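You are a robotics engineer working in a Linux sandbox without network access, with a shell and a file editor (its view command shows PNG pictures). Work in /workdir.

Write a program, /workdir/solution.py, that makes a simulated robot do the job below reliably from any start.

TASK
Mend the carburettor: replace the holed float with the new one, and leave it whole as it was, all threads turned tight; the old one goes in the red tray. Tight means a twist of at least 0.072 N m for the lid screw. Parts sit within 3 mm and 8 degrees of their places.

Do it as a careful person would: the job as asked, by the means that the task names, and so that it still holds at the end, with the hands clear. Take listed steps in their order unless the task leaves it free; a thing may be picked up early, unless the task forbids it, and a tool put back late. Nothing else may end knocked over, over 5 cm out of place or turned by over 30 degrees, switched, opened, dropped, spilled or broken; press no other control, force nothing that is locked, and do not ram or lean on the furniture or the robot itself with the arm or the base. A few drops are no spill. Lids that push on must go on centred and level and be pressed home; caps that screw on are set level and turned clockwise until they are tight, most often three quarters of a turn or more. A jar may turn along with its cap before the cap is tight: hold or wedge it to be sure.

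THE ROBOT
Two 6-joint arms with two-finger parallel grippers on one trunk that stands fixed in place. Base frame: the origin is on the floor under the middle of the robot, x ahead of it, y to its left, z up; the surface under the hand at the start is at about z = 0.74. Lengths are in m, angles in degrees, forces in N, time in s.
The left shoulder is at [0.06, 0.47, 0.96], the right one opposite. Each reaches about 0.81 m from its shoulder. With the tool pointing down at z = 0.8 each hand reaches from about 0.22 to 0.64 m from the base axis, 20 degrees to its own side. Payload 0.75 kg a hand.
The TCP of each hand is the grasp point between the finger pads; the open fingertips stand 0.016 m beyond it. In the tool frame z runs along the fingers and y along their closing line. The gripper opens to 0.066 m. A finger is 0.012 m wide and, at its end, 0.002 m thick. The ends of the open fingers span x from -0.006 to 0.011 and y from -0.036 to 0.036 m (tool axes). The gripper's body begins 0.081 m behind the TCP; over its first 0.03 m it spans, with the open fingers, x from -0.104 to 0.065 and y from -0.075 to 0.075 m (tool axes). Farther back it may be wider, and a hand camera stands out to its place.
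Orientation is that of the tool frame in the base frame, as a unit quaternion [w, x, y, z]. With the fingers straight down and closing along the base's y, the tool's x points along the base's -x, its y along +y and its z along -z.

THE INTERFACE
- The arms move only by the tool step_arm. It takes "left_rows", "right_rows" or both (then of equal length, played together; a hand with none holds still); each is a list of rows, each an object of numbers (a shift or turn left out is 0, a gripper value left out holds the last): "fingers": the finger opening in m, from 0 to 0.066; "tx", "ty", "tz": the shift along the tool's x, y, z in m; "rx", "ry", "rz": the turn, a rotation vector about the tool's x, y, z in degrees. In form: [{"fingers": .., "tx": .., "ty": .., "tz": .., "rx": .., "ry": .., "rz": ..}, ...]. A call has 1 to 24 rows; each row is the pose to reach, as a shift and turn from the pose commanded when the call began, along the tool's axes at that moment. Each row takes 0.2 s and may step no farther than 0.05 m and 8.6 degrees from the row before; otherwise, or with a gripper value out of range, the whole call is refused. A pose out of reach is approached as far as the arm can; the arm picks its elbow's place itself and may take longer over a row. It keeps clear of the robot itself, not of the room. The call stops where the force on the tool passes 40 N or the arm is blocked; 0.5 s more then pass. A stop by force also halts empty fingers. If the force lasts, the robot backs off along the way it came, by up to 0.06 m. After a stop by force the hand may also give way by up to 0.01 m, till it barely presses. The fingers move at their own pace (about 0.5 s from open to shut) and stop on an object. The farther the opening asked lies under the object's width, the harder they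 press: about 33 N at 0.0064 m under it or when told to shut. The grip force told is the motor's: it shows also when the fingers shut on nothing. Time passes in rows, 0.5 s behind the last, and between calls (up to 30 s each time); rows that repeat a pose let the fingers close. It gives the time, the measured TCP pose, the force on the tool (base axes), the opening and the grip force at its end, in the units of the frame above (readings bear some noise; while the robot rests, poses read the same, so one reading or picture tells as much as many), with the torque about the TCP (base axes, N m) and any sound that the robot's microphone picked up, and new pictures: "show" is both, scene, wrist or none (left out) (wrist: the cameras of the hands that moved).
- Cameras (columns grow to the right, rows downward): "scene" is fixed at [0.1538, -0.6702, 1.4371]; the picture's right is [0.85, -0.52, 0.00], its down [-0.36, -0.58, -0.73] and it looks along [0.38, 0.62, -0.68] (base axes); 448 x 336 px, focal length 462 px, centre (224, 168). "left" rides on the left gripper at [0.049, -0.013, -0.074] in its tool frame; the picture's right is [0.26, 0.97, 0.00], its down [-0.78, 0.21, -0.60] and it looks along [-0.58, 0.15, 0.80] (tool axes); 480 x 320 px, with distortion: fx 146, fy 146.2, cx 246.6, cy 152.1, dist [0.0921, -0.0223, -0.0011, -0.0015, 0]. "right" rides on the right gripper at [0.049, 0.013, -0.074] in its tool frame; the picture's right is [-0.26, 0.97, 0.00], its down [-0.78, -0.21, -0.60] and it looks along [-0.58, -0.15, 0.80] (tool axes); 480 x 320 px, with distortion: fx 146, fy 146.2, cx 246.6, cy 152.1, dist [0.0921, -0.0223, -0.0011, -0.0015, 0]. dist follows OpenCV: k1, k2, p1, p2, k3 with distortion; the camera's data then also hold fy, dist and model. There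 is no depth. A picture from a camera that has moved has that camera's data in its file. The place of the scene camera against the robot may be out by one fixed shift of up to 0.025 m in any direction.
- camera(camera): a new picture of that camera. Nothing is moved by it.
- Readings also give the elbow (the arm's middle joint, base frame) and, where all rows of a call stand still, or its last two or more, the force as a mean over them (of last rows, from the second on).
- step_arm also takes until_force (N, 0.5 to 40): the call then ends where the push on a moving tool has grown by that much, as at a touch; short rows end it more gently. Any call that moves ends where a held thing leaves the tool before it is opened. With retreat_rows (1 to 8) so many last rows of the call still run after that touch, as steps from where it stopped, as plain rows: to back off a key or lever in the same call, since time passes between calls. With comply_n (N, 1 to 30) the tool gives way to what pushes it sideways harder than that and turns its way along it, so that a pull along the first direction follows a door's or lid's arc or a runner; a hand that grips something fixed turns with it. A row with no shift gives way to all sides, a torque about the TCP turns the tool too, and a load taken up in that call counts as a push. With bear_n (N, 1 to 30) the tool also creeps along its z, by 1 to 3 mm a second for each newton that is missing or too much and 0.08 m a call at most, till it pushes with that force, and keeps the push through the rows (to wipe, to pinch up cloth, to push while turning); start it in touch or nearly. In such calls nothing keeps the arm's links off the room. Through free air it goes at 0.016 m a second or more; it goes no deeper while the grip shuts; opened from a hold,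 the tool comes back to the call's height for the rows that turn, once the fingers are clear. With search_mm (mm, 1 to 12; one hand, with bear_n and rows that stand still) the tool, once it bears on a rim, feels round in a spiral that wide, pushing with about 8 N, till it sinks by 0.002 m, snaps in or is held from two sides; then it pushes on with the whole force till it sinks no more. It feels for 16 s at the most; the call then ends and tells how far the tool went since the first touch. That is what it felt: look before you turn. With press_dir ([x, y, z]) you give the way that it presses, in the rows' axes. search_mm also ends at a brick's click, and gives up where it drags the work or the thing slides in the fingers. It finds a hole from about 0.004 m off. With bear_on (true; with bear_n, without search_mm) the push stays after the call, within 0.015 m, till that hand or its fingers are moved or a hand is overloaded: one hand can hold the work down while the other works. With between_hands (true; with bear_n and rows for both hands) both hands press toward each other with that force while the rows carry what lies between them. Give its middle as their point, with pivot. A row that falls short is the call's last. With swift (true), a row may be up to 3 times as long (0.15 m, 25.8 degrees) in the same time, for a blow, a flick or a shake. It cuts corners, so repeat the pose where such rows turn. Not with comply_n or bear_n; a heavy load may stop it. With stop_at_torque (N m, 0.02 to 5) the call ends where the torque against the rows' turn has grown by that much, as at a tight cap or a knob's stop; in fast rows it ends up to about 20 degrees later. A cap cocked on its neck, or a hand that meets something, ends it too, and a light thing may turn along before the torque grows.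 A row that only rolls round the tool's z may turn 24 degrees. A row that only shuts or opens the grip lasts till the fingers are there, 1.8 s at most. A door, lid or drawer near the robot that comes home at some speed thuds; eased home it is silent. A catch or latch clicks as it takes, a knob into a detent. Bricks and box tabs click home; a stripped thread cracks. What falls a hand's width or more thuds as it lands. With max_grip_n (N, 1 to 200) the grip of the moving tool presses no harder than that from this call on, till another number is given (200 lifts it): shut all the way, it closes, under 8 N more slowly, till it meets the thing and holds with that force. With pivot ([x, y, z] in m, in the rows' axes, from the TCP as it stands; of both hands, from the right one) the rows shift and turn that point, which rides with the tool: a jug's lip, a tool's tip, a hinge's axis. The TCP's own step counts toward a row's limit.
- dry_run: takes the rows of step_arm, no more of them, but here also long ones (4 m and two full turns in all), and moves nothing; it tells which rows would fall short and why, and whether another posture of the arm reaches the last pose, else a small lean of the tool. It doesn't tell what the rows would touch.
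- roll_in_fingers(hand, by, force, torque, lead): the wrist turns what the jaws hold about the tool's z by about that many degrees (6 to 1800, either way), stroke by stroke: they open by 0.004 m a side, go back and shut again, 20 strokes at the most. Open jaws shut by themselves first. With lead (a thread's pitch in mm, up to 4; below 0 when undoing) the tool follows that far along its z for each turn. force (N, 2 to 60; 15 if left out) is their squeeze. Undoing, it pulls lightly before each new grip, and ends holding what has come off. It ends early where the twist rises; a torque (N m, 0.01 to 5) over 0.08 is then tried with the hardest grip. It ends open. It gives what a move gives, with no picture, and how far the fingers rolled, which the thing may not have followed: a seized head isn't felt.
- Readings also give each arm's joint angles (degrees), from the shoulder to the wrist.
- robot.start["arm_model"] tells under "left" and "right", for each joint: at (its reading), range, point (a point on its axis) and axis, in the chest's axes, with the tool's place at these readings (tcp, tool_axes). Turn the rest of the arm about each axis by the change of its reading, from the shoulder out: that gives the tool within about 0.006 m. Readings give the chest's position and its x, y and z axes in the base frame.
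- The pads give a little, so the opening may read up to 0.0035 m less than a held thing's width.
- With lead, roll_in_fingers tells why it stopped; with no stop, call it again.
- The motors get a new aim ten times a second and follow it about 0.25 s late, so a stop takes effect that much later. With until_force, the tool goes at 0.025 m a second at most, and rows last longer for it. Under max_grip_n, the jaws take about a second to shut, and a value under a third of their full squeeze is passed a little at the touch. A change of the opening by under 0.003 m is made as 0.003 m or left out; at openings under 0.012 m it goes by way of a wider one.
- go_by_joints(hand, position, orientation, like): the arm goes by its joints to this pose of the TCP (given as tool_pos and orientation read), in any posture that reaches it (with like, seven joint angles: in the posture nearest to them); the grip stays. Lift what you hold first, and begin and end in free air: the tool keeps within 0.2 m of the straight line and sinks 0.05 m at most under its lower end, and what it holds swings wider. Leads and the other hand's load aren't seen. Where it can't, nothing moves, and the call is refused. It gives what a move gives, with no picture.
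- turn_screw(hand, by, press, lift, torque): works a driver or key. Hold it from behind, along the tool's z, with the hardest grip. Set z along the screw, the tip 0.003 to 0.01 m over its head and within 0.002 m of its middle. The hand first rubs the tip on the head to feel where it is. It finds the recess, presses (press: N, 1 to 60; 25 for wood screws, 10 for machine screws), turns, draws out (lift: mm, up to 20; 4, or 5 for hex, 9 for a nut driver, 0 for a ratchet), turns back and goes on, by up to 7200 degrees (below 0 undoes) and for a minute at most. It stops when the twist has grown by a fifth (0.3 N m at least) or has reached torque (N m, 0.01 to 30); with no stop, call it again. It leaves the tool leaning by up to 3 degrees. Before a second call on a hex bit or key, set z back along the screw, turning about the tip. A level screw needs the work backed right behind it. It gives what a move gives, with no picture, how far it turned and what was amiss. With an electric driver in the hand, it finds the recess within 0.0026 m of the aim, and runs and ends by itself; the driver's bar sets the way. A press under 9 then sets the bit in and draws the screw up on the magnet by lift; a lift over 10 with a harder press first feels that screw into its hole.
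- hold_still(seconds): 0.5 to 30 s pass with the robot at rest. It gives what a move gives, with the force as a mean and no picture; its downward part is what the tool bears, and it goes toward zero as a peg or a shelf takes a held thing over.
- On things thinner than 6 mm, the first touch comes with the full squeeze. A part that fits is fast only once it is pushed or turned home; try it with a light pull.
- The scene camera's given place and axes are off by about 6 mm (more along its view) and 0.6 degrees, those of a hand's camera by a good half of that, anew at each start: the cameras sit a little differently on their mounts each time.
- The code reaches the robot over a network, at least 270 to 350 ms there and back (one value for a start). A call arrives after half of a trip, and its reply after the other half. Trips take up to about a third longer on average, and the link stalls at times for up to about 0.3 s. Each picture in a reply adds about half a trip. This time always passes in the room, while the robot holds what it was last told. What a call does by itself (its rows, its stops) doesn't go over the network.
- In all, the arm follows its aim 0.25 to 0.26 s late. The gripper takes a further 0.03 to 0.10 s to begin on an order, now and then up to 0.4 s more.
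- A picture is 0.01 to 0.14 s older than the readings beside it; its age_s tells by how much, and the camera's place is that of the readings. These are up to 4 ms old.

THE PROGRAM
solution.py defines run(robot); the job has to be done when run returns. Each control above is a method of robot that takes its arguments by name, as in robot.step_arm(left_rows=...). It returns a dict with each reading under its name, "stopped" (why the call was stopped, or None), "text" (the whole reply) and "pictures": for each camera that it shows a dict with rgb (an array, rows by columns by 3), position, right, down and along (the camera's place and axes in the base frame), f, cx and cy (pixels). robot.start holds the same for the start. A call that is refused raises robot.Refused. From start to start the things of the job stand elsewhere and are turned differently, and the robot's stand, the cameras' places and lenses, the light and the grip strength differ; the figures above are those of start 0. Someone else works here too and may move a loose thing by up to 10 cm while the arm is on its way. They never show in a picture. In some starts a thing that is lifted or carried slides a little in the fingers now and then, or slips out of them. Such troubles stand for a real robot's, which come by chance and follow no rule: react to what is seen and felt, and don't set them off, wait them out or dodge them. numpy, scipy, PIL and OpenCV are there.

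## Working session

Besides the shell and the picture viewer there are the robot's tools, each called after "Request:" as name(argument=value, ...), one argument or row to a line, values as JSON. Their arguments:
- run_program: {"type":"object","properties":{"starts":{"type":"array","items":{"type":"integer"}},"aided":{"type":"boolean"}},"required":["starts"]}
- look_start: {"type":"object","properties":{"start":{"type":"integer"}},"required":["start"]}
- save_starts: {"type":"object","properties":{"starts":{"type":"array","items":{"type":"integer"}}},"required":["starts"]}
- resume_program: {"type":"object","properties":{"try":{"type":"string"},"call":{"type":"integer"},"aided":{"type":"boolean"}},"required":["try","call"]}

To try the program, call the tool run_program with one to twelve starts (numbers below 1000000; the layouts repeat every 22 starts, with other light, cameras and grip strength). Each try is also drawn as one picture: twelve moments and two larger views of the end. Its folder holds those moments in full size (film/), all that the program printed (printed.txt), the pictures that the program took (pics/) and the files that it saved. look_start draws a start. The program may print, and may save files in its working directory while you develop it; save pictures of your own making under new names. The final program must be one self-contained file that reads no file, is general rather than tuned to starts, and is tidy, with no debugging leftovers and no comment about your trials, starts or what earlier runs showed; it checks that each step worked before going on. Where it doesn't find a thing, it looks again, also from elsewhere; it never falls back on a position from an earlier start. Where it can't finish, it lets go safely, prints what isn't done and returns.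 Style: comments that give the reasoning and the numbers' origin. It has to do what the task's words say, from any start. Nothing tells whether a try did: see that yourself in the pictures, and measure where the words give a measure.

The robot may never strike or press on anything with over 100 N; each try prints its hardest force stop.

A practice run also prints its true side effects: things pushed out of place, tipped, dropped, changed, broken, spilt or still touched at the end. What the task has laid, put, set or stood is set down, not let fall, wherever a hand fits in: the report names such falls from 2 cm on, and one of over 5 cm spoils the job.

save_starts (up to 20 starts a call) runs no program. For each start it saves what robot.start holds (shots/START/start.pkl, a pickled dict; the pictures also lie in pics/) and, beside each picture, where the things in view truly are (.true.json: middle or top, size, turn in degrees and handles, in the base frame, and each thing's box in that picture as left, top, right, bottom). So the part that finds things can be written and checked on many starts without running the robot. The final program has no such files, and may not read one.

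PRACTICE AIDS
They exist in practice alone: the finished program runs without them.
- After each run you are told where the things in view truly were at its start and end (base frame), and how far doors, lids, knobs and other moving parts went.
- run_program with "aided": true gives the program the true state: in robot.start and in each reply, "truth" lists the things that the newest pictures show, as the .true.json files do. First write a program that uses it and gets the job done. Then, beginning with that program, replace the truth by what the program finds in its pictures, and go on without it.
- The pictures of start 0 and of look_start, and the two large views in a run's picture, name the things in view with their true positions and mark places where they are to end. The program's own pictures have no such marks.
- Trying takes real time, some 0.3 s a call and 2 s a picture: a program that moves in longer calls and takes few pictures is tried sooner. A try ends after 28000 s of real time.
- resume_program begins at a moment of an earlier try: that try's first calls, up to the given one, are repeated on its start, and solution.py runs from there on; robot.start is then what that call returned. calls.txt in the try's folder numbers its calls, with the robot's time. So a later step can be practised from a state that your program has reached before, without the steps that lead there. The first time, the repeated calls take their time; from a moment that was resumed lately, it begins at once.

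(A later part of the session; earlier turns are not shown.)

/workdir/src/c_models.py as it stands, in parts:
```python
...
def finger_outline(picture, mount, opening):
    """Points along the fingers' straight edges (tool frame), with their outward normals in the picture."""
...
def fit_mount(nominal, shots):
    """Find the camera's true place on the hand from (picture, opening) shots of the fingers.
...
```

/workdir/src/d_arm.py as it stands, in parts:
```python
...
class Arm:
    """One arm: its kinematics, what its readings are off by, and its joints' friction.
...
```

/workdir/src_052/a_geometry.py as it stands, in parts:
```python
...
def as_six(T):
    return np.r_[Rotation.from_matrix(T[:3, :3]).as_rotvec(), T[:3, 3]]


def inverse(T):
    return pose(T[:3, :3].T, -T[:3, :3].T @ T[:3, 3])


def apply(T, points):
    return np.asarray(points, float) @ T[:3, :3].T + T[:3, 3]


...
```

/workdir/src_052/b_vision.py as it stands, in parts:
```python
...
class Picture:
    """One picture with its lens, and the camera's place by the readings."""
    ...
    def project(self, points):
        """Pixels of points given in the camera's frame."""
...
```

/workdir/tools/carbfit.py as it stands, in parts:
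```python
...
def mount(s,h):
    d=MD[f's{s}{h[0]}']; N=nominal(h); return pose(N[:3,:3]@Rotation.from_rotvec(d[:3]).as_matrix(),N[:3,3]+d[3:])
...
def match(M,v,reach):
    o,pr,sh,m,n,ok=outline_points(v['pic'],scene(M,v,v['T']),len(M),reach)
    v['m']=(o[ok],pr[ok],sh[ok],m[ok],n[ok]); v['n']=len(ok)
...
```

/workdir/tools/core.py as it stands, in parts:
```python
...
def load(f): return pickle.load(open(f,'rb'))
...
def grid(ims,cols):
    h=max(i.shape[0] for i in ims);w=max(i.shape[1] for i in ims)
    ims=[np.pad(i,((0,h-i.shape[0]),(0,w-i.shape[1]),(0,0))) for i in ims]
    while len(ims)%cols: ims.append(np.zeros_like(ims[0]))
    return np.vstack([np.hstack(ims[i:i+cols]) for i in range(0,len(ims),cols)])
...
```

Request:
run_program(
  starts=[2,4,9,15],
  aided=true,
)

```text
start 2: the program ran to its end; ended at 931 s after 540 calls; force stops 9, the hardest at 46 N; side effects: none; picture: runs/053_start2/film.png
truly, at the start (base frame, m): new float middle [0.559, 0.199, 0.766], turned 70.0 degrees; float chamber lid middle [0.483, 0.06, 0.821], turned -90.0 degrees; red tray top [0.344, 0.134, 0.744], turned 107.0 degrees; cross screwdriver middle [0.376, -0.065, 0.755], turned 58.0 degrees; red tray middle [0.344, 0.134, 0.751], turned -73.0 degrees; finned head middle [0.398, -0.3, 0.755], turned -90.0 degrees
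truly, at the end (base frame, m): new float middle [0.559, 0.199, 0.766], turned 70.0 degrees; float chamber lid middle [0.483, 0.06, 0.821], turned -90.0 degrees; lid screw middle [0.483, 0.091, 0.806], turned -89.0 degrees; lid screw middle [0.483, 0.029, 0.806], turned -111.0 degrees; red tray top [0.344, 0.134, 0.744], turned 107.0 degrees; head nut middle [0.326, -0.41, 0.754], turned -90.0 degrees; head nut middle [0.326, -0.457, 0.754], turned -90.0 degrees; brass washer middle [0.378, -0.41, 0.757], turned -90.0 degrees; head nut middle [0.326, -0.504, 0.754], turned -90.0 degrees; finned head middle [0.398, -0.3, 0.755], turned -90.0 degrees; head nut middle [0.326, -0.551, 0.754], turned -90.0 degrees; small parts board middle [0.353, -0.535, 0.751], turned -90.0 degrees; new piston middle [0.483, -0.425, 0.762], turned -90.0 degrees; needle bearing middle [0.378, -0.599, 0.759], turned 90.0 degrees; piston pin middle [0.326, -0.62, 0.756], turned 23.0 degrees; red tray middle [0.344, 0.134, 0.751], turned -73.0 degrees
.6] fz 31.1
 532    912   straddle False [ 1.4 -0.6 20.3]
 533    914   sw False -44 [-4.4 -5.5 19.5] 6.0 0.0136
Trying again: the fingers will not settle round the right screw.
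 533    914  > free_hand
 535    918  FAILED Failure('the fingers will not settle round the right screw')
Traceback (most recent call last):
  File "solution.py", line 1733, in run
    say('=====',k,S[k][0]); job.persist(*S[k][1:]); sw_stats()
                            ~~~~~~~~~~~^^^^^^^^^^^
  File "solution.py", line 1190, in persist
    raise Failure(str(trouble))
<run_path>.Failure: the fingers will not settle round the right screw

 535    918  > free_hand
 537    921  > park left

start 4: the program ran to its end; ended at 1158 s after 591 calls; force stops 0; side effects: cb screw1 on the floor; picture: runs/053_start4/film.png
truly, at the start (base frame, m): new float middle [0.483, -0.065, 0.766], turned -107.0 degrees; float chamber lid middle [0.483, -0.19, 0.821], turned -90.0 degrees; lid screw middle [0.483, -0.159, 0.806], turned -90.0 degrees; lid screw middle [0.483, -0.221, 0.806], turned -90.0 degrees; red tray top [0.344, -0.039, 0.744], turned 70.0 degrees; red tray middle [0.344, -0.039, 0.751], turned -110.0 degrees; cross screwdriver middle [0.358, -0.304, 0.755], turned 51.0 degrees; screw block middle [0.547, -0.358, 0.746], turned -103.0 degrees; finned head middle [0.398, -0.55, 0.755], turned -90.0 degrees; new barrel middle [0.556, -0.565, 0.778], turned -90.0 degrees; carburettor leaflet middle [0.72, -0.249, 0.873], turned -94.0 degrees; brass washer middle [0.378, -0.66, 0.757], turned -90.0 degrees; new piston middle [0.483, -0.675, 0.762], turned -90.0 degrees; head nut middle [0.326, -0.66, 0.754], turned -90.0 degrees; black plug cap middle [0.568, -0.675, 0.761], turned -90.0 degrees; brass washer middle [0.378, -0.707, 0.757], turned -90.0 degrees
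truly, at the end (base frame, m): new float middle [0.48, -0.064, 0.766], turned -103.0 degrees; float chamber lid middle [0.483, -0.19, 0.821], turned -90.0 degrees; red tray top [0.344, -0.039, 0.744], turned 70.0 degrees; cross screwdriver middle [0.358, -0.304, 0.755], turned 51.0 degrees; finned head middle [0.398, -0.55, 0.755], turned -90.0 degrees; head nut middle [0.326, -0.66, 0.754], turned -90.0 degrees; screw block middle [0.547, -0.358, 0.746], turned -103.0 degrees; brass washer middle [0.378, -0.66, 0.757], turned -90.0 degrees; head nut middle [0.326, -0.707, 0.754], turned -90.0 degrees; new barrel middle [0.556, -0.565, 0.778], turned -90.0 degrees; brass washer middle [0.378, -0.707, 0.757], turned -90.0 degrees; red tray middle [0.344, -0.039, 0.751], turned -110.0 degrees; new piston middle [0.483, -0.675, 0.762], turned -90.0 degrees
e corr [ 0.2  0.1 -0. ] 0.1
 580   1135  look r [ 0.8 34.4 97.6] yaw 90 lean 0.3 159/170 True corr [-0.2 -0.2  0.2] 0.1
 580   1135  lift None expected 3.5 left screw est [ 0.  31.  66.3] y0 t0
 583   1139  look r [-2.4 32.4 94. ] yaw 70 lean 0.8 168/174 True corr [0.1 0.1 0.3] 0.2
 583   1139  lift None expected 3.5 left screw est [ 0.  31.  66.3] y0 t0 ERR [ -78.  -101.    63.3] true y105 t77
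 587   1146  look r [-3.4 32.  95. ] yaw 109 lean 0.8 164/172 True corr [-0.2  0.1 -0.2] 0.2
 587   1146  lift None expected 3.5 left screw est [ 0.  31.  66.3] y0 t0
 587   1146  the left screw cannot be seen in the lid
 587   1146  > free_hand
 589   1150  > park right

start 9: the program ran to its end; ended at 372 s after 208 calls; force stops 0; side effects: none; picture: runs/053_start9/film.png
truly, at the start (base frame, m): new float middle [0.572, -0.024, 0.766], turned 83.0 degrees; float chamber lid middle [0.533, -0.19, 0.821], turned -90.0 degrees; red tray top [0.475, -0.029, 0.744], turned -103.0 degrees; cross screwdriver middle [0.422, -0.289, 0.755], turned 73.0 degrees; red tray middle [0.475, -0.029, 0.751], turned 77.0 degrees; screw block middle [0.607, -0.324, 0.746], turned -87.0 degrees; finned head middle [0.448, -0.55, 0.755], turned -90.0 degrees
truly, at the end (base frame, m): new float middle [0.572, -0.024, 0.766], turned 83.0 degrees; float chamber lid middle [0.533, -0.19, 0.821], turned -90.0 degrees; red tray top [0.475, -0.029, 0.744], turned -103.0 degrees; cross screwdriver middle [0.422, -0.289, 0.755], turned 73.0 degrees; finned head middle [0.448, -0.55, 0.755], turned -90.0 degrees; head nut middle [0.376, -0.66, 0.754], turned -90.0 degrees; head nut middle [0.376, -0.707, 0.754], turned -90.0 degrees
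.3  1.3] fz 5.6
 201    356   straddle True [-0.2  0.3  5. ]
 202    358   sw False -44 [2.8 0.2 5.1] 1.3 0.014
Trying again: the fingers will not settle round the right screw.
 202    358  > free_hand
 204    362  FAILED Failure('the fingers will not settle round the right screw')
Traceback (most recent call last):
  File "solution.py", line 1733, in run
    say('=====',k,S[k][0]); job.persist(*S[k][1:]); sw_stats()
                            ~~~~~~~~~~~^^^^^^^^^^^
  File "solution.py", line 1190, in persist
    raise Failure(str(trouble))
<run_path>.Failure: the fingers will not settle round the right screw

 204    362  > free_hand
 206    365  > park right

start 15: the program ran to its end; ended at 920 s after 481 calls; force stops 0; side effects: none; picture: runs/053_start15/film.png
truly, at the start (base frame, m): new float middle [0.531, 0.012, 0.766], turned 96.0 degrees; float chamber lid middle [0.483, -0.19, 0.821], turned -90.0 degrees; red tray top [0.415, -0.041, 0.744], turned -149.0 degrees; red tray middle [0.415, -0.041, 0.751], turned 31.0 degrees; cross screwdriver middle [0.422, -0.35, 0.755], turned 54.0 degrees; screw block middle [0.536, -0.324, 0.746], turned -96.0 degrees; carburettor leaflet middle [0.693, -0.199, 0.873], turned -86.0 degrees; finned head middle [0.398, -0.55, 0.755], turned -90.0 degrees
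truly, at the end (base frame, m): new float middle [0.531, 0.012, 0.766], turned 96.0 degrees; float chamber lid middle [0.483, -0.19, 0.821], turned -81.0 degrees; red tray top [0.415, -0.041, 0.744], turned -149.0 degrees; cross screwdriver middle [0.422, -0.35, 0.755], turned 54.0 degrees; finned head middle [0.398, -0.55, 0.755], turned -90.0 degrees; head nut middle [0.326, -0.66, 0.754], turned -90.0 degrees; brass washer middle [0.378, -0.66, 0.757], turned -90.0 degrees; screw block middle [0.536, -0.324, 0.746], turned -96.0 degrees; head nut middle [0.326, -0.707, 0.754], turned -90.0 degrees; brass washer middle [0.378, -0.707, 0.757], turned -90.0 degrees; new barrel middle [0.556, -0.565, 0.778], turned -90.0 degrees; new piston middle [0.483, -0.675, 0.762], turned -90.0 degrees
                      ~~~~~~~~~~~^^^^^^^^^^^^^^^^^
  File "solution.py", line 1185, in persist
    return step(*arguments)
  File "solution.py", line 1543, in replace_lid
    self.carry(bench.lid, lambda: SEAT, lambda arm: self.fit_in(arm, SEAT, (SHANK - LID_TOP) * MM, None))
    ~~~~~~~~~~^^^^^^^^^^^^^^^^^^^^^^^^^^^^^^^^^^^^^^^^^^^^^^^^^^^^^^^^^^^^^^^^^^^^^^^^^^^^^^^^^^^^^^^^^^^
  File "solution.py", line 1353, in carry
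    self.find(thing)
    ~~~~~~~~~^^^^^^^
  File "solution.py", line 1170, in find
    raise Failure(f"the {thing.name} is nowhere to be seen")
<run_path>.Failure: the lid is nowhere to be seen

 477    908  > free_hand
 479    912  > park left
```

```bash
cd /workdir; sed -n '1,60p' runs/053_start2/printed.txt | cut -c1-170; echo; sed -n '14,45p' runs/053_start9/printed.txt | cut -c1-170
```

```text
   0      0  ===== 0 find the carburettor and the parts
   0      0  > park left
   1      3  > calibrate right
   8     12   mount [-2.8 -1.4  1.3] 0.75
   9     12   carb False right [  0.   0. 740.] [0. 0. 0. 0. 0. 0.]
  11     16   carb False right [  0.   0. 740.] [0. 0. 0. 0. 0. 0.]
  13     20   carb True right [477.8  66.6 741.8] [ 0.2 -0.  -0.   1.6 -0.6 -1.8]
  15     24   look r [-11.5 -46.4 173.1] yaw 101 lean 20.6 134/138 True corr [ 0.1 -0.3  0.2] 0.4
  18     30   look r [ -5.8 -49.  146.3] yaw 51 lean 20.7 153/154 True corr [ 0.5 -0.4  0. ] 0.3
  21     35   look r [-20.5 -60.9 185.6] yaw 10 lean 17.5 139/140 True corr [ 0.3 -0.2  0. ] 0.1
  23     39  look r [-38.7  19.  206.3] yaw 56 lean 30.4 96/104 True corr [0.6 0.5 0.6] 0.2
  23     39  spot False red tray
  23     39  spot True new float est [ 76.2 138.6  26.3] y42 t0 ERR [ 0.2 -0.4  0.3] true y70 t0
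  25     44  look r [  20.1 -171.8  199. ] yaw 41 lean 6.2 60/60 True corr [-0.5 -0.2 -0.2] 0.1
  25     44  spot True red tray est [-140.9   77.    11. ] y-73 t0 ERR [-1.9  3.  -0. ] true y-73 t0
  25     44  spot False new float
  27     48  look r [-129.9  -25.2  199.9] yaw 61 lean 6.6 72/74 True corr [-0.   0.3  0. ] 0.1
  27     48  spot True red tray est [-140.3   76.1   10.3] y-73 t0 ERR [-1.3  2.1 -0.7] true y-73 t0
  27     48  spot False new float
  27     48  ===== 1 undo the right screw
  27     48  > park right
  28     54  > calibrate left
  35     64   mount [-2.3 -0.9 13.9] 0.32
  36     64   carb True left [482.4  49.3 729.9] [-0.2 -0.5 -0.2  1.9  1.2 -0.1]
  38     68   look l [ 17.6  13.2 175.9] yaw -94 lean 10.1 125/154 True corr [2.2 3.  0.4] 0.6
  41     74   look l [ 14.7  17.8 149.8] yaw -43 lean 8.7 160/185 True corr [-3.6 -1.6  0.4] 0.4
  44     79   look l [  6.6  24.5 187.4] yaw -3 lean 6.2 130/167 True corr [-1.  -1.9 -0. ] 0.6
  47     86  look l [  0.1 -31.8 113.2] yaw -90 lean 5.4 173/181 True corr [1.4 1.3 1.1] 0.5
  49     89  look l [  0.4 -32.2 107.6] yaw -90 lean 6.0 170/185 True corr [-0.3 -0.1  0. ] 0.1
  49     89  lift -1.1 expected 0.0 right screw est [  0.  -31.   65.2] y0 t0 ERR [ 0.  -0.  -0.8] true y-90 t0
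  49     89  > wind left right screw 1 3
  59    103   !! None stopped in row 2 (left hand): the force on the tool passed its limit at 42 N (the readings are from after the stop); the commanded pose is now the m
  59    103   unsettled 10 [ 2.7 -3.4  9.3] [ 0.7  1.  -0.1]
  60    107   lowered 16.0 miss [ 4.6 -4.6 15.2] fz 17.7
  60    107   straddle False [ 3.4 -3.4 20.4]
  61    109   sw False -44 [-2.4 -8.2 19.9] 7.2 0.0139
  65    118   lowered 15.2 miss [ 0.6 -0.8 15.2] fz 23.9
  65    118   straddle False [-0.3  0.5 19.6]
  66    120   sw False -44 [-6.  -4.8 19.7] 5.8 0.0139
  69    124   look l [  0.5 -34.4 103.8] yaw -90 lean 6.7 173/184 True corr [0.1 0.8 0.5] 0.4
  69    124   lift -0.7 expected 0.0 right screw est [  0.  -31.   65.6] y0 t0 ERR [ 0.  -0.  -0.4] true y-87 t0
  79    138   unsettled 10 [ 1.3 -0.3  2.7] [ 0.5  0.3 -0.1]
  80    141   lowered 15.7 miss [ 2.4 -1.7 15.5] fz 29.9
  80    141   straddle False [ 0.5 -1.3 20.1]
  81    143   sw False -44 [-5.7 -5.5 19.7] 5.9 0.0126
  91    157   unsettled 10 [1.3 0.1 2.6] [ 0.3  0.  -0.2]
  92    159   !! None stopped in row 7 (left hand): the force on the tool passed its limit at 40 N (the readings are from after the stop); the commanded pose is now the m
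  93    162   lowered 15.8 miss [ 4.  -3.8 15.2] fz 15.8
  93    162   straddle False [ 2.6 -2.8 20.2]
  94    164   sw False -44 [-3.  -7.5 20. ] 6.9 0.0136
 104    179   unsettled 10 [-0.3  1.1  2.9] [ 0.3 -0.5  0. ]
 105    182   lowered 15.4 miss [ 0.6 -1.  15.4] fz 25.2
 105    182   straddle False [-0.2  0.6 19.8]
 106    184   sw False -44 [-5.9 -5.1 19.5] 5.5 0.0143
 109    189   look l [ -0.6 -33.3 103.9] yaw -90 lean 6.2 172/185 True corr [0.3 0.5 0.6] 0.4
 109    189   lift -0.8 expected 0.0 right screw est [  0.  -31.   65.5] y0 t0 ERR [ 0.  -0.  -0.5] true y-86 t0
 119    202   unsettled 10 [ 0.8 -0.9  2.8] [0.1 0.6 0.1]
 120    205   lowered 15.8 miss [ 1.9 -2.5 15.5] fz 33.1
 120    205   straddle False [ 1.4 -0.8 20.2]
 121    208   sw False -44 [-4.5 -6.  19.7] 6.2 0.0136

  21     34  spot True new float est [ 39.3 166.   26.1] y26 t0 ERR [0.3 0.  0.1] true y83 t0
  23     38  look r [-123.7  -15.1  194.2] yaw 38 lean 0.8 61/65 True corr [-1.  -0.9 -0.6] 0.2
  23     38  spot False red tray
  23     38  spot False new float
  23     38  ===== 1 undo the right screw
  26     44  look r [  1.9 -28.  121.8] yaw 90 lean 0.4 106/109 True corr [ 0.2  0.2 -0.1] 0.1
  28     47  look r [  0.8 -28.5 101.1] yaw 90 lean 0.3 101/102 True corr [0.2 0.1 0.1] 0.1
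  28     47  lift 0.1 expected 0.0 right screw est [  0.  -31.   66.4] y0 t0 ERR [0.  0.  0.4] true y-90 t0
  28     47  > wind right right screw 1 3
  29     50   lowered 0.9 miss [-1.2 -0.1  0.9] fz 11.6
  29     50   straddle True [-0.1 -1.2  4.6]
  30     52   sw False -44 [-0.3 -1.8  4.7] 0.7 0.014
  31     54   sw False 0 [-0.6 -1.8  4.8] 0.4 0.0137
  35     61   look r [  0.8 -28.4 103.3] yaw 89 lean 0.2 106/106 True corr [ 0.1 -0.   0.2] 0.1
  35     61   lift 0.1 expected 0.1 right screw est [  0.  -31.   66.4] y0 t0 ERR [0.  0.  0.4] true y-90 t0
  37     65   lowered 1.0 miss [-0.5 -0.   1. ] fz 5.0
  37     65   straddle True [ 0.1 -0.4  4.7]
  38     67   sw False -44 [1.7 0.6 4.8] 1.2 0.014
  39     69   sw False -1 [ 0.3 -0.1  4.8] 1.0 0.0137
  40     71   sw False -1 [-0.1  0.1  4.9] 0.8 0.014
  44     77   look r [  0.6 -28.3 103.3] yaw 90 lean 0.2 102/103 True corr [0.2 0.  0.1] 0.1
  44     77   lift -0.6 expected 0.1 right screw est [  0.  -31.   65.7] y0 t0 ERR [ 0.   0.  -0.3] true y-90 t0
  48     84   lowered 1.1 miss [-0.5 -0.4  1.1] fz 5.3
  48     84   straddle True [-0.4 -0.5  4.8]
  49     86   sw False -44 [-1.  -1.5  4.9] 0.7 0.0137
  50     88   sw False 0 [-0.7 -1.3  4.9] 0.8 0.014
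  51     90   sw False 0 [ 1.2 -0.1  4.8] 1.4 0.014
  55     96   look r [  0.5 -27.8 104.1] yaw 90 lean 0.3 104/106 True corr [-0.2  0.2  0.1] 0.1
  55     96   lift 0.0 expected 0.0 right screw est [  0.  -31.   66.3] y0 t0 ERR [0.  0.  0.3] true y-90 t0
  57    100   lowered 0.7 miss [-0.2  1.   0.7] fz 5.6
  57    100   straddle True [ 1.  -0.2  4.4]
  58    102   sw False -44 [ 0.3 -1.8  4.7] 0.3 0.014
```

```bash
cd /workdir; for r in 4 15; do echo == $r; grep "=====\|PULL\|loose\|lift \|lid check\|Trying\|lowered\|hold\|!!" runs/053_start$r/printed.txt | sed 's/ est.*ERR/ ERR/' | cut -c1-170 | head -75; done
```

```text
== 4
   0      0  ===== 0 find the carburettor and the parts
  23     42  ===== 1 undo the right screw
  28     51  lift -0.2 expected 0.0 right screw ERR [0.  0.  0.1] true y-90 t0
  32     58   lowered -1.4 miss [ 0.  -0.8 -1.4] fz 8.9
  61    137  lift 2.1 expected 2.1 right screw ERR [ 0.   0.  -0.6] true y-133 t0
  64    143   lowered -1.3 miss [-1.8 -1.8 -1.3] fz 7.4
PULL 2.4 [ 3.9  2.7 -3.6] 0.008
  88    203  lowered 0.0 miss [-0.3  0.2  0. ] fz 5.7
  88    203  loose False
PULL 3.4 [ 7.7  4.4 -3.7] 0.0078
  96    222  lowered 0.0 miss [0.2 0.8 0. ] fz 7.0
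  96    222  loose True
 100    229  lift 3.8 expected 3.5 right screw ERR [0.  0.  0.1] true y-29 t0
 100    229  ===== 2 undo the left screw
 106    239  lift 0.4 expected 0.0 left screw ERR [0.  0.  0.7] true y-90 t0
 108    243   lowered -1.6 miss [ 1.  -0.2 -1.6] fz 8.6
 141    330  lift 0.8 expected 2.5 left screw ERR [0.  0.  0.1] true y-133 t0
 143    335   lowered 0.1 miss [0.  0.7 0.1] fz 1.2
 172    414  lift 3.4 expected 2.9 left screw ERR [0.  0.  0.7] true y-175 t0
 174    419   lowered 0.8 miss [-0.4  0.3  0.8] fz 2.2
PULL 0.4 [ 7.   6.1 -9.8] 0.008
 185    444  lowered 0.0 miss [-0.   0.3  0. ] fz 6.2
 185    444  loose False
PULL 5.7 [ 6.4  3.9 -3.4] 0.008
 195    468  lowered 0.1 miss [-0.9  2.6  0. ] fz 2.3
 195    468  loose True
 199    474  lift 3.8 expected 3.5 left screw ERR [0.  0.  0.1] true y63 t0
 199    474  ===== off
 218    512     lowered 1.4 miss [2.3 3.4 1.3] fz 14.0
 221    517  ===== on
 239    548   hold True [ 2.2  0.  11.9] lid ERR [-0.3 -0.4 -1.8] true y-90 t0
 241    551   hold True [ 2.   0.2 11.9] lid ERR [-0.3  0.8 -1.8] true y-91 t1
 244    557   lowered -1.5 miss [ 0.3 -0.2 -1.5] fz 6.0
 249    565  lid check True lid ERR [0. 0. 0.] true y-90 t0 [([0.0, 31.0, 3.7], 0), ([0.0, -31.0, 3.7], 0)]
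 255    574  lift 2.8 expected 3.5 right screw ERR [ 0.   0.  -0.9] true y-16 t0
 261    584  lift 4.1 expected 3.5 left screw ERR [0.  0.  0.4] true y62 t0
 261    584  ===== off
 276    615     lowered 1.8 miss [1.  1.  1.8] fz 9.8
 279    621  ===== on
 294    648   hold True [ 2.6 -0.  10.5] lid ERR [ 0.2 -0.2 -1.5] true y-90 t0
 296    651   hold True [ 2.6 -0.2 10.2] lid ERR [ 0.1 -0.6 -0.7] true y-90 t2
 300    658   lowered -0.7 miss [-0.7  0.1 -0.7] fz 5.7
 305    666  lid check False lid ERR [-0.2 -0.3 -0.3] true y-100 t0 []
Trying again: the lid does not sit square on the chamber.
 326    701   hold True [ 2.1  0.1 12.5] lid ERR [ 0.1  0.2 -0.3] true y-90 t1
 328    704   hold True [ 2.1  0.1 12.3] lid ERR [-0.2  0.5  0. ] true y-90 t0
 337    718   lowered 3.6 miss [0.5 0.6 3.6] fz 9.5
 339    719   hold True [ 2.   0.1 12.3] lid ERR [ 0.1  0.3 -0.5] true y-90 t0
 345    730   lowered -0.4 miss [ 0.1  0.3 -0.4] fz 5.3
 350    737  lid check True lid ERR [0. 0. 0.] true y-90 t0 []
 356    747  lift None expected 2.8 right screw est [  0.  -31.   66.3] y0 t0
 359    751  lift None expected 2.8 right screw ERR [ -78.  -163.    63.3] true y105 t77
 362    756  lift None expected 2.8 right screw est [  0.  -31.   66.3] y0 t0
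 368    766  lift None expected 3.5 left screw est [ 0.  31.  66.3] y0 t0
 371    770  lift None expected 3.5 left screw ERR [ -78.  -101.    63.3] true y105 t77
 374    775  lift None expected 3.5 left screw est [ 0.  31.  66.3] y0 t0
 374    775  ===== off
 394    814     lowered 0.9 miss [1.  1.1 0.9] fz 8.6
 397    819  ===== on
 412    846   hold True [1.4 0.  9.4] lid ERR [-0.2 -0.5 -0.8] true y-89 t0
 414    850   hold True [ 1.4 -0.1  9.1] lid ERR [-0.  -0.1 -1.3] true y-90 t2
 418    856   lowered -2.1 miss [-0.4  0.1 -2.1] fz 11.6
 423    864  lid check True lid ERR [0. 0. 0.] true y-90 t0 []
 429    873  lift None expected 2.8 right screw est [  0.  -31.   66.3] y0 t0
 433    879  lift None expected 2.8 right screw ERR [ -78.  -163.    63.3] true y105 t77
 436    884  lift None expected 2.8 right screw est [  0.  -31.   66.3] y0 t0
 442    894  lift None expected 3.5 left screw est [ 0.  31.  66.3] y0 t0
 445    898  lift None expected 3.5 left screw ERR [ -78.  -101.    63.3] true y105 t77
 448    903  lift None expected 3.5 left screw est [ 0.  31.  66.3] y0 t0
 448    903  ===== off
 463    935     lowered 1.8 miss [-0.5  1.4  1.8] fz 10.1
 466    940  ===== on
 481    968   hold True [ 1.9 -0.1 10. ] lid ERR [ 0.7  0.4 -1.3] true y-90 t1
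 483    971   hold False [ 1.9 -0.1 10. ] lid ERR [-0.1  0.1 -0.7] true y-90 t1
 487    978   lowered -1.0 miss [ 0.1  0.2 -1. ] fz 6.1
== 15
   0      0  ===== 0 find the carburettor and the parts
  35     60  ===== 1 undo the right screw
  40     68  lift -0.1 expected 0.0 right screw ERR [0.  0.  0.2] true y-90 t0
  44     75   lowered -1.2 miss [-0.9 -0.2 -1.2] fz 5.2
  73    151  lift 1.9 expected 2.1 right screw ERR [ 0.   0.  -0.8] true y-128 t0
  76    157   lowered -0.9 miss [ 0.   0.9 -0.9] fz 3.2
PULL 4.7 [ 5.5  2.7 -2.2] 0.0078
 102    220  lowered -0.4 miss [ 0.5  0.  -0.4] fz 6.3
 102    220  loose True
 106    226  lift 4.0 expected 3.5 right screw ERR [0.  0.  0.3] true y-165 t0
 106    226  ===== 2 undo the left screw
 112    236  lift 0.5 expected 0.0 left screw ERR [0.  0.  0.8] true y-90 t0
 113    239   lowered -1.8 miss [-0.4 -0.  -1.8] fz 5.6
 142    316  lift 1.9 expected 2.6 left screw ERR [0.  0.  0.2] true y-63 t0
 143    320   lowered -1.5 miss [ 1.3  0.2 -1.5] fz 4.1
PULL -0.0 [13.1  9.9 -7.9] 0.0078
 169    382  lowered 0.1 miss [-0.2  0.2  0.1] fz 9.2
 169    382  loose False
PULL 9.2 [ 1.3  0.5 -2.1] 0.0078
 177    402  lowered 6.8 miss [-0.   1.7  6.8] fz 9.9
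 180    406   hold True [3.9 0.  9. ] left screw ERR [-0.1  0.3 -0.8] true y109 t0
 189    418   hold True [3.5 0.4 9.2] left screw ERR [-0.6  1.1 -0.7] true y108 t6
 201    435   lowered -0.6 miss [ 0.4 -0.8 -0.6] fz 1.9
 204    440  loose True
 207    443  lift 4.2 expected 3.5 left screw ERR [0.  0.  0.5] true y108 t0
 207    443  ===== off
 223    474     lowered 2.6 miss [1.1 3.7 2.5] fz 11.5
 226    480  ===== on
 243    508   hold True [ 2.6 -0.1 10.7] lid ERR [ 0.2  0.7 -1.1] true y-90 t0
 245    510   hold True [ 2.8 -0.3 10.1] lid ERR [ 0.2  0.3 -0.5] true y-90 t0
 247    515   lowered -0.4 miss [ 0.1  0.8 -0.4] fz 4.6
 252    522  lid check True lid ERR [0. 0. 0.] true y-90 t0 [([-79.0, 37.0, -63.3], 77), ([0.0, -31.0, 3.7], 0)]
 258    531  lift 3.4 expected 3.5 right screw ERR [ 0.   0.  -0.3] true y-166 t0
 264    540  lift None expected 3.5 left screw ERR [ 0.  62.  -3.7] true y-166 t0
 267    544  lift None expected 3.5 left screw ERR [ 0.  62.  -3.7] true y-166 t0
 270    548  lift None expected 3.5 left screw ERR [ 0.  62.  -3.7] true y-166 t0
 270    548  ===== off
 290    585     lowered 2.5 miss [3.1 1.8 2.5] fz 13.1
 293    590  ===== on
 307    615   hold True [ 2.3 -0.2  9.5] lid ERR [-0.1  0.2 -0.8] true y-90 t0
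 309    618   hold True [ 2.2 -0.3  9.6] lid ERR [ 0.1  0.  -0.6] true y-90 t1
 313    624   lowered -0.8 miss [ 0.7  0.6 -0.8] fz 8.4
 318    631  lid check True lid ERR [0. 0. 0.] true y-90 t0 [([-79.0, 37.0, -63.3], 77), ([1.0, -30.0, 3.7], 18)]
 324    640  lift 6.1 expected 3.4 right screw ERR [-1.  -1.   2.4] true y-168 t18
 330    650  lift None expected 3.5 left screw ERR [-1.  61.  -3.7] true y-168 t18
 333    653  lift None expected 3.5 left screw ERR [-1.  61.  -3.7] true y-168 t18
 336    658  lift None expected 3.5 left screw ERR [-1.  61.  -3.7] true y-168 t18
 336    658  ===== off
 353    691     lowered 2.3 miss [5.  2.1 2.3] fz 10.9
 356    696  ===== on
 371    722   hold True [ 2.8 -0.1 11.1] lid ERR [-0.1 -0.7 -0.6] true y-90 t1
 373    725   hold True [ 2.8 -0.1 11.1] lid ERR [ 0.3 -0.2 -1. ] true y-90 t1
 377    731   lowered 3.5 miss [1.9 1.8 3.5] fz 9.3
 379    733   hold False [ 2.8 -0.1 11.1] lid ERR [-0.5 -3.3 -3.1] true y-76 t0
 385    743   lowered 3.5 miss [1.2 1.5 3.5] fz 9.8
 387    744   hold False [ 2.8 -0.1 11.1] lid ERR [-0.1 -3.6 -2.7] true y-76 t0
 390    750   lowered 3.3 miss [-0.9  0.2  3.2] fz 9.4
 392    752   hold False [ 2.8 -0.1 11.1] lid ERR [ 0.2 -3.8 -2.6] true y-76 t2
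 398    763   lowered 2.5 miss [0.3 2.  2.5] fz 14.5
 403    770  lid check False lid ERR [ 0.2 -0.5 -0.2] true y-74 t0 [([-79.0, 37.0, -63.3], 77)]
Trying again: the lid does not sit square on the chamber.
Trying again: the lid slipped out of the fingers.
    say('===== off'); job.persist(job.remove_lid); say('===== on'); job.persist(job.replace_lid)
```

```bash
cd /workdir; grep -H "mount" runs/04[78]*/printed.txt runs/05[23]*/printed.txt | cut -c1-120; head -12 runs/053_start9/printed.txt | cut -c1-150; ls runs/053_start2/p003* runs/053_start9/p000*; cat > /tmp/a.py <<'EOF'
import cv2,numpy as np,glob
fs=['053_start2/p0031','053_start2/p0033','053_start2/p0035','053_start9/p0004','053_start9/p0006','053_start9/p0008']
ims=[cv2.imread(f'runs/{f}.png') for f in fs]
cv2.imwrite('view/a.png',np.vstack([np.hstack(ims[i:i+3]) for i in(0,3)]))
EOF
./py /tmp/a.py
```

```text
runs/048_start1/printed.txt:   8     12   mount [-1.2 -0.   0.8] 0.69
runs/048_start1/printed.txt: 332    651     mount [ 1.6  0.2 -0.7] 0.89
runs/048_start18/printed.txt:   8     12   mount [ 4.3  5.3 -0.6] 0.79
runs/048_start18/printed.txt: 453    861    mount [ 3.9  5.6 -6.7] 0.89
runs/048_start2/printed.txt:   8     11   mount [-2.7 -1.4  1.2] 0.78
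runs/048_start44/printed.txt:   8     12   mount [-3.2 -1.7  1.7] 0.7
runs/052_start1/printed.txt:   8     12   mount [-1.1 -0.1  0.9] 0.64
runs/052_start1/printed.txt: 274    593     mount [ 1.6  0.2 -0.7] 0.89
runs/052_start19/printed.txt:   8     11   mount [-4.   0.5  2.9] 0.67
runs/052_start19/printed.txt: 158    332   mount [-0.7 -1.5 -3.3] 0.93
runs/052_start2/printed.txt:   8     12   mount [-2.7 -1.3  1.3] 0.76
runs/052_start7/printed.txt:   8     12   mount [-5.3 -2.   2.2] 0.88
runs/052_start7/printed.txt: 289    643     mount [1.9 1.4 1.2] 0.87
runs/053_start15/printed.txt:   8     12   mount [-1.3 -1.4  3.1] 0.89
runs/053_start15/printed.txt: 448    856   mount [-3.7 -1.1  3. ] 0.9
runs/053_start2/printed.txt:   8     12   mount [-2.8 -1.4  1.3] 0.75
runs/053_start2/printed.txt:  35     64   mount [-2.3 -0.9 13.9] 0.32
runs/053_start4/printed.txt:   8     14   mount [ 1.2 -0.7 -0.6] 0.76
runs/053_start9/printed.txt:   8     12   mount [-3.5  1.6  4.9] 0.46
   0      0  ===== 0 find the carburettor and the parts
   0      0  > park left
   1      4  > calibrate right
   8     12   mount [-3.5  1.6  4.9] 0.46
   9     12   carb True right [ 543.9 -201.7  742.1] [ 0.4 -0.2 -0.2 -3.6 -2.  -0.8]
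  11     16   look r [ 24.   -9.1 171.2] yaw 78 lean 3.2 157/158 True corr [ 0.2 -1.3 -1. ] 0.4
  14     21   look r [ 26.2 -14.  149.5] yaw 28 lean 2.7 172/176 True corr [ 0.2 -1.3 -0.6] 0.0
  17     26   look r [ 17.4 -12.9 185.4] yaw -11 lean 0.2 152/156 True corr [ 0.7 -0.2  0.2] 0.3
  19     30  look r [ -8.4  90.9 201.9] yaw 38 lean 11.7 114/125 True corr [-0.4 -0.1  0.1] 0.2
  19     30  spot True red tray est [-57.4 162.5   8.2] y77 t0 ERR [ 0.6  1.5 -2.8] true y77 t0
  19     30  spot True new float est [ 39.4 166.3  26.2] y28 t0 ERR [0.4 0.3 0.2] true y83 t0
  21     34  look r [  34.3 -162.3  200. ] yaw 14 lean 0.6 124/132 True corr [ 0.8 -0.3  0.8] 0.2
runs/053_start2/p0031.png
runs/053_start2/p0033.png
runs/053_start2/p0035.png
runs/053_start2/p0036.png
runs/053_start2/p0038.png
runs/053_start2/p0038.st
runs/053_start9/p0004.png
runs/053_start9/p0006.png
runs/053_start9/p0008.png
runs/053_start9/p0009.png
```

View /workdir/view/a.png

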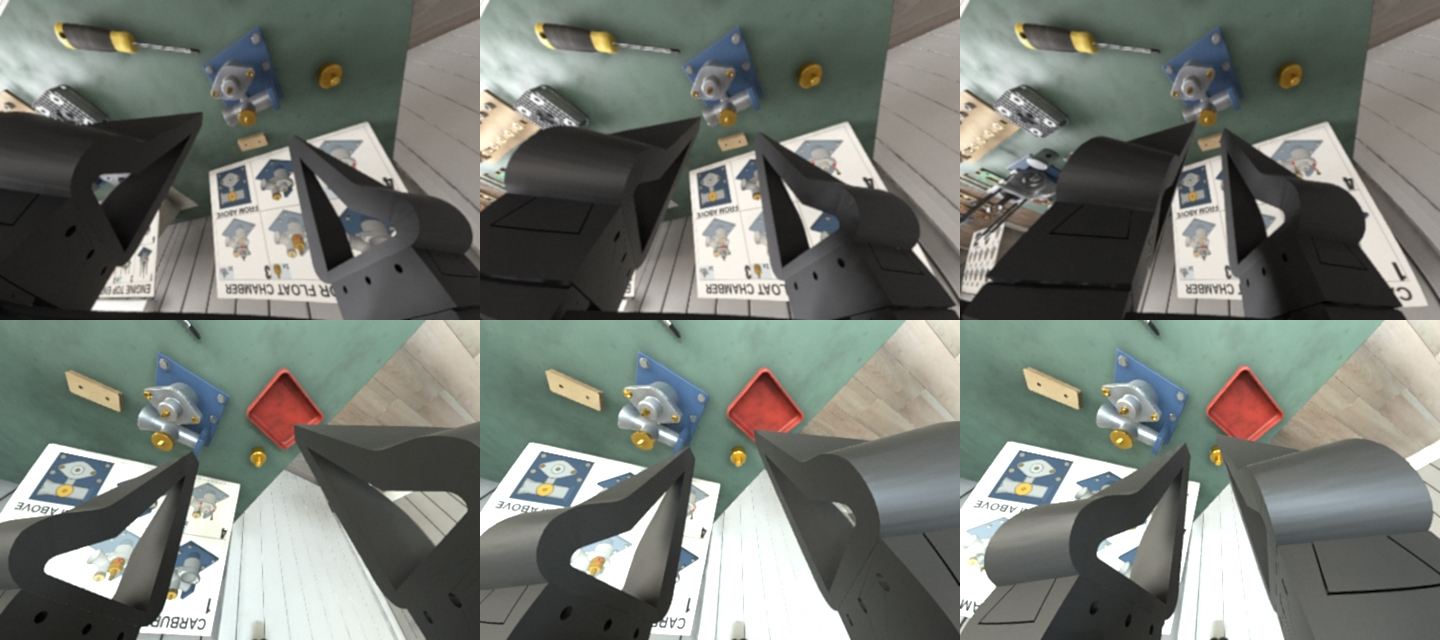

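```bash
cd /workdir; cp -r src src_053; cp exp/harness.py exp/harness_053.py; ls runs/053_start2/pics | head -12; cat runs/053_start2/pics/$(ls runs/053_start2/pics | grep json | head -1); echo; cat tools/core.py; ls tools; sed -n 1,8p runs/053_start2/calls.txt
```

```text
000_left.json
000_left.png
000_right.json
000_right.png
000_scene.json
000_scene.png
005_right.json
005_right.png
007_right.json
007_right.png
010_right.json
010_right.png
{"position": [0.2944, 0.2289, 1.1464], "right": [-0.2563, 0.9664, 0.0178], "down": [0.7859, 0.1977, 0.5859], "along": [0.5627, 0.1641, -0.8102], "f": 146.0, "cx": 246.6, "cy": 152.1, "fy": 146.2, "dist": [0.0921, -0.0223, -0.0011, -0.0015, 0], "model": "radial", "age_s": 0.047}
import glob,pickle,sys,os
for f in sorted(glob.glob('/workdir/src/*.py')):
    exec(compile(open(f).read(),f,'exec'),globals())
np.set_printoptions(precision=3, suppress=True, linewidth=170)
def load(f): return pickle.load(open(f,'rb'))
def draw(pic,solids,count,sc=4,crop=None,reach=2,gamma=.8):
    im=cv2.resize((255*(pic.rgb[:,:,::-1]/255)**gamma).astype(np.uint8),None,fx=sc,fy=sc,interpolation=cv2.INTER_CUBIC)
    for s,T in solids:
        pr,sh,n=silhouette(pic,s,T,1.5)
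        for p in pic.project(apply(T,on_solid(s,pr,sh))): 
            q=np.clip((p+.5)*sc,-9,9999).astype(int); cv2.circle(im,tuple(q),0 if not s.outline else 1,(255,255,255) if not s.outline else (0,0,255),-1)
    if count:
        o,pr,sh,m,n,ok=outline_points(pic,solids,count,reach)
        for p in m[ok]: cv2.circle(im,tuple(((p+.5)*sc).astype(int)),1,(0,255,0),-1)
    if crop: im=im[crop[1]*sc:crop[3]*sc,crop[0]*sc:crop[2]*sc]
    return im
def grid(ims,cols):
    h=max(i.shape[0] for i in ims);w=max(i.shape[1] for i in ims)
    ims=[np.pad(i,((0,h-i.shape[0]),(0,w-i.shape[1]),(0,0))) for i in ims]
    while len(ims)%cols: ims.append(np.zeros_like(ims[0]))
    return np.vstack([np.hstack(ims[i:i+cols]) for i in range(0,len(ims),cols)])
def picof(f):
    d=load(f); p=Picture.__new__(Picture); p.rgb=d['rgb'].astype(np.float32); p.focal,p.centre,p.dist=d['lens']; p.size=np.array(p.rgb.shape[1::-1]); p.read=d['read']
    d['fingers']=[(s,inverse(d['mount'])@shift(y=side*d['opening']/2)) for side,ss in FINGERS.items() for s in ss]
    d['cam']=d['tool']@d['mount']
    return p,d
ba0.py
carbfit.pkl
carbfit.py
carbfit.txt
col.py
core.py
crops.py
dr.py
ed.py
fing0.py
fing1.pkl
fing1.py
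geo.py
jan.py
kcal.py
mk.py
mont.py
st.py
t1.py
t10.py
t11.py
t12.py
t13.py
t14.py
t15.py
t2.py
t3.py
t4.py
t5.py
t6.py
t7.py
t8.py
t9.py
tab.py
tmount.py
zoom.py
1 3.0 s step_arm
2 6.2 s step_arm
3 7.5 s step_arm
4 7.8 s camera
5 9.5 s step_arm
6 10.0 s camera
7 11.6 s step_arm
8 12.2 s camera
```

```bash
cd /workdir; cp src_052/* src/; cat > tools/tm2.py <<'EOF'
from core import *
import re,json,time
class R: pass
def cases():
    seen=set()
    for f in sorted(glob.glob('runs/0[3-9]*/printed.txt')):
        d=os.path.dirname(f); start=int(d.split('start')[1]); hand='right'
        for l in open(f):
            if '> calibrate' in l: hand=l.split()[-1]
            m=re.match(r'\s*(\d+)\s+\d+\s+mount',l)
            if m and os.path.exists(f'{d}/p{int(m[1]):04d}.png'):
                n=int(m[1]); key=(start,hand,d.split('/')[1]>='052')
                if key in seen or not os.path.exists(f'shots/{start}/start.pkl'): continue
                seen.add(key); r=R(); r.start=load(f'shots/{start}/start.pkl'); arm=Arm(r,hand); shots=[]
                for k,o in((4,.066),(2,.042),(0,.02)):
                    dd=dict(r.start['pictures'][hand]); dd['rgb']=cv2.imread(f'{d}/p{n-k:04d}.png')[:,:,::-1]; shots.append((Picture(dd),o))
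                yield f'{d[5:]} {hand}',arm,shots
def overlay(p,mount,o,sc=3):
    im=cv2.resize((255*(p.rgb[:,:,::-1]/255)**.7).astype(np.uint8),None,fx=sc,fy=sc,interpolation=cv2.INTER_CUBIC)
    pts,n=finger_outline(p,mount,o)
    for q in p.project(apply(inverse(mount),pts)): cv2.circle(im,tuple(((q+.5)*sc).astype(int)),1,(0,0,255),-1)
    return im[90*sc:260*sc,120*sc:360*sc]
if __name__=='__main__':
    ims=[]
    for name,arm,shots in cases():
        t=time.time(); m,s=fit_mount(arm.mount,shots); d=inverse(arm.mount)@m
        print(name,'nom',(arm.mount[:3,3]*1000).round(1),'d',((m-arm.mount)[:3,3]*1000).round(1),np.degrees(as_six(d)[:3]).round(1),round(s,2),shots[0][0].focal,shots[0][0].centre,round(time.time()-t,1))
        if s<.6: ims+=[overlay(p,m,o) for p,o in shots[::2]]
    if ims: cv2.imwrite('view/a.png',grid(ims[:6],2))
EOF
./py tools/tm2.py
```

```text
039_start0 right nom [ 48.7  12.4 -73.7] d [ 1.   3.4 -0.2] [ 0.2 -0.  -0.2] 0.87 [146.  146.2] [246.6 152.1] 0.1
048_start1 right nom [ 48.1  12.2 -74.1] d [-1.2 -0.   0.8] [-0.   0.1 -0.2] 0.69 [146.  146.2] [246.6 152.1] 0.1
048_start1 left nom [ 48.1 -12.4 -74.3] d [ 1.6  0.2 -0.7] [-0.   0.1 -0.1] 0.89 [146.  146.2] [246.6 152.1] 0.1
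048_start18 right nom [ 48.3  12.2 -74. ] d [ 4.3  5.3 -0.6] [ 0.1 -0.1  0.3] 0.79 [146.  146.2] [246.6 152.1] 0.1
048_start18 left nom [ 47.9 -12.6 -74.1] d [ 3.9  5.6 -6.7] [-0.   0.7 -0.1] 0.89 [146.  146.2] [246.6 152.1] 0.1
048_start2 right nom [ 48.2  12.3 -73.9] d [-2.8 -1.5  1.4] [-0.1 -0.   0.2] 0.79 [146.  146.2] [246.6 152.1] 0.1
052_start1 right nom [ 48.1  12.2 -74.1] d [-1.1 -0.1  0.9] [-0.1  0.2 -0.2] 0.64 [146.  146.2] [246.6 152.1] 0.1
052_start1 left nom [ 48.1 -12.4 -74.3] d [ 1.6  0.2 -0.7] [-0.   0.1 -0.1] 0.89 [146.  146.2] [246.6 152.1] 0.1
052_start19 right nom [ 48.3  12.5 -74.2] d [-4.   0.6  2.8] [ 0.   0.1 -0.1] 0.67 [146.  146.2] [246.6 152.1] 0.1
052_start19 left nom [ 48.3 -12.9 -74. ] d [-0.7 -1.5 -3.4] [-0.   0.1 -0.1] 0.93 [146.  146.2] [246.6 152.1] 0.1
052_start2 right nom [ 48.2  12.3 -73.9] d [-2.8 -1.4  1.5] [-0.1 -0.1  0.2] 0.76 [146.  146.2] [246.6 152.1] 0.1
052_start7 right nom [ 48.4  12.6 -74.1] d [-5.2 -2.1  2.1] [-0.1  0.1  0.4] 0.88 [146.  146.2] [246.6 152.1] 0.1
052_start7 left nom [ 48.2 -12.4 -74.2] d [2.  1.3 1.1] [ 0.2  0.3 -0. ] 0.88 [146.  146.2] [246.6 152.1] 0.1
053_start15 right nom [ 48.3  12.4 -74.3] d [-1.3 -1.5  3. ] [0.1 0.1 0.2] 0.89 [146.  146.2] [246.6 152.1] 0.1
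053_start15 left nom [ 47.9 -12.5 -74.1] d [-3.6 -1.   2.9] [ 0.2 -0.1  0.3] 0.91 [146.  146.2] [246.6 152.1] 0.1
053_start2 left nom [ 48.1 -12.7 -74.2] d [-2.3 -1.  13.9] [-0.1 -0.1  0. ] 0.32 [146.  146.2] [246.6 152.1] 0.1
053_start4 right nom [ 48.4  12.2 -73.7] d [ 1.3 -0.7 -0.7] [ 0.1 -0.   0.4] 0.76 [146.  146.2] [246.6 152.1] 0.1
053_start9 right nom [ 48.4  12.2 -74. ] d [-3.6  1.5  4.9] [0.3 0.  0.3] 0.48 [146.  146.2] [246.6 152.1] 0.1
```

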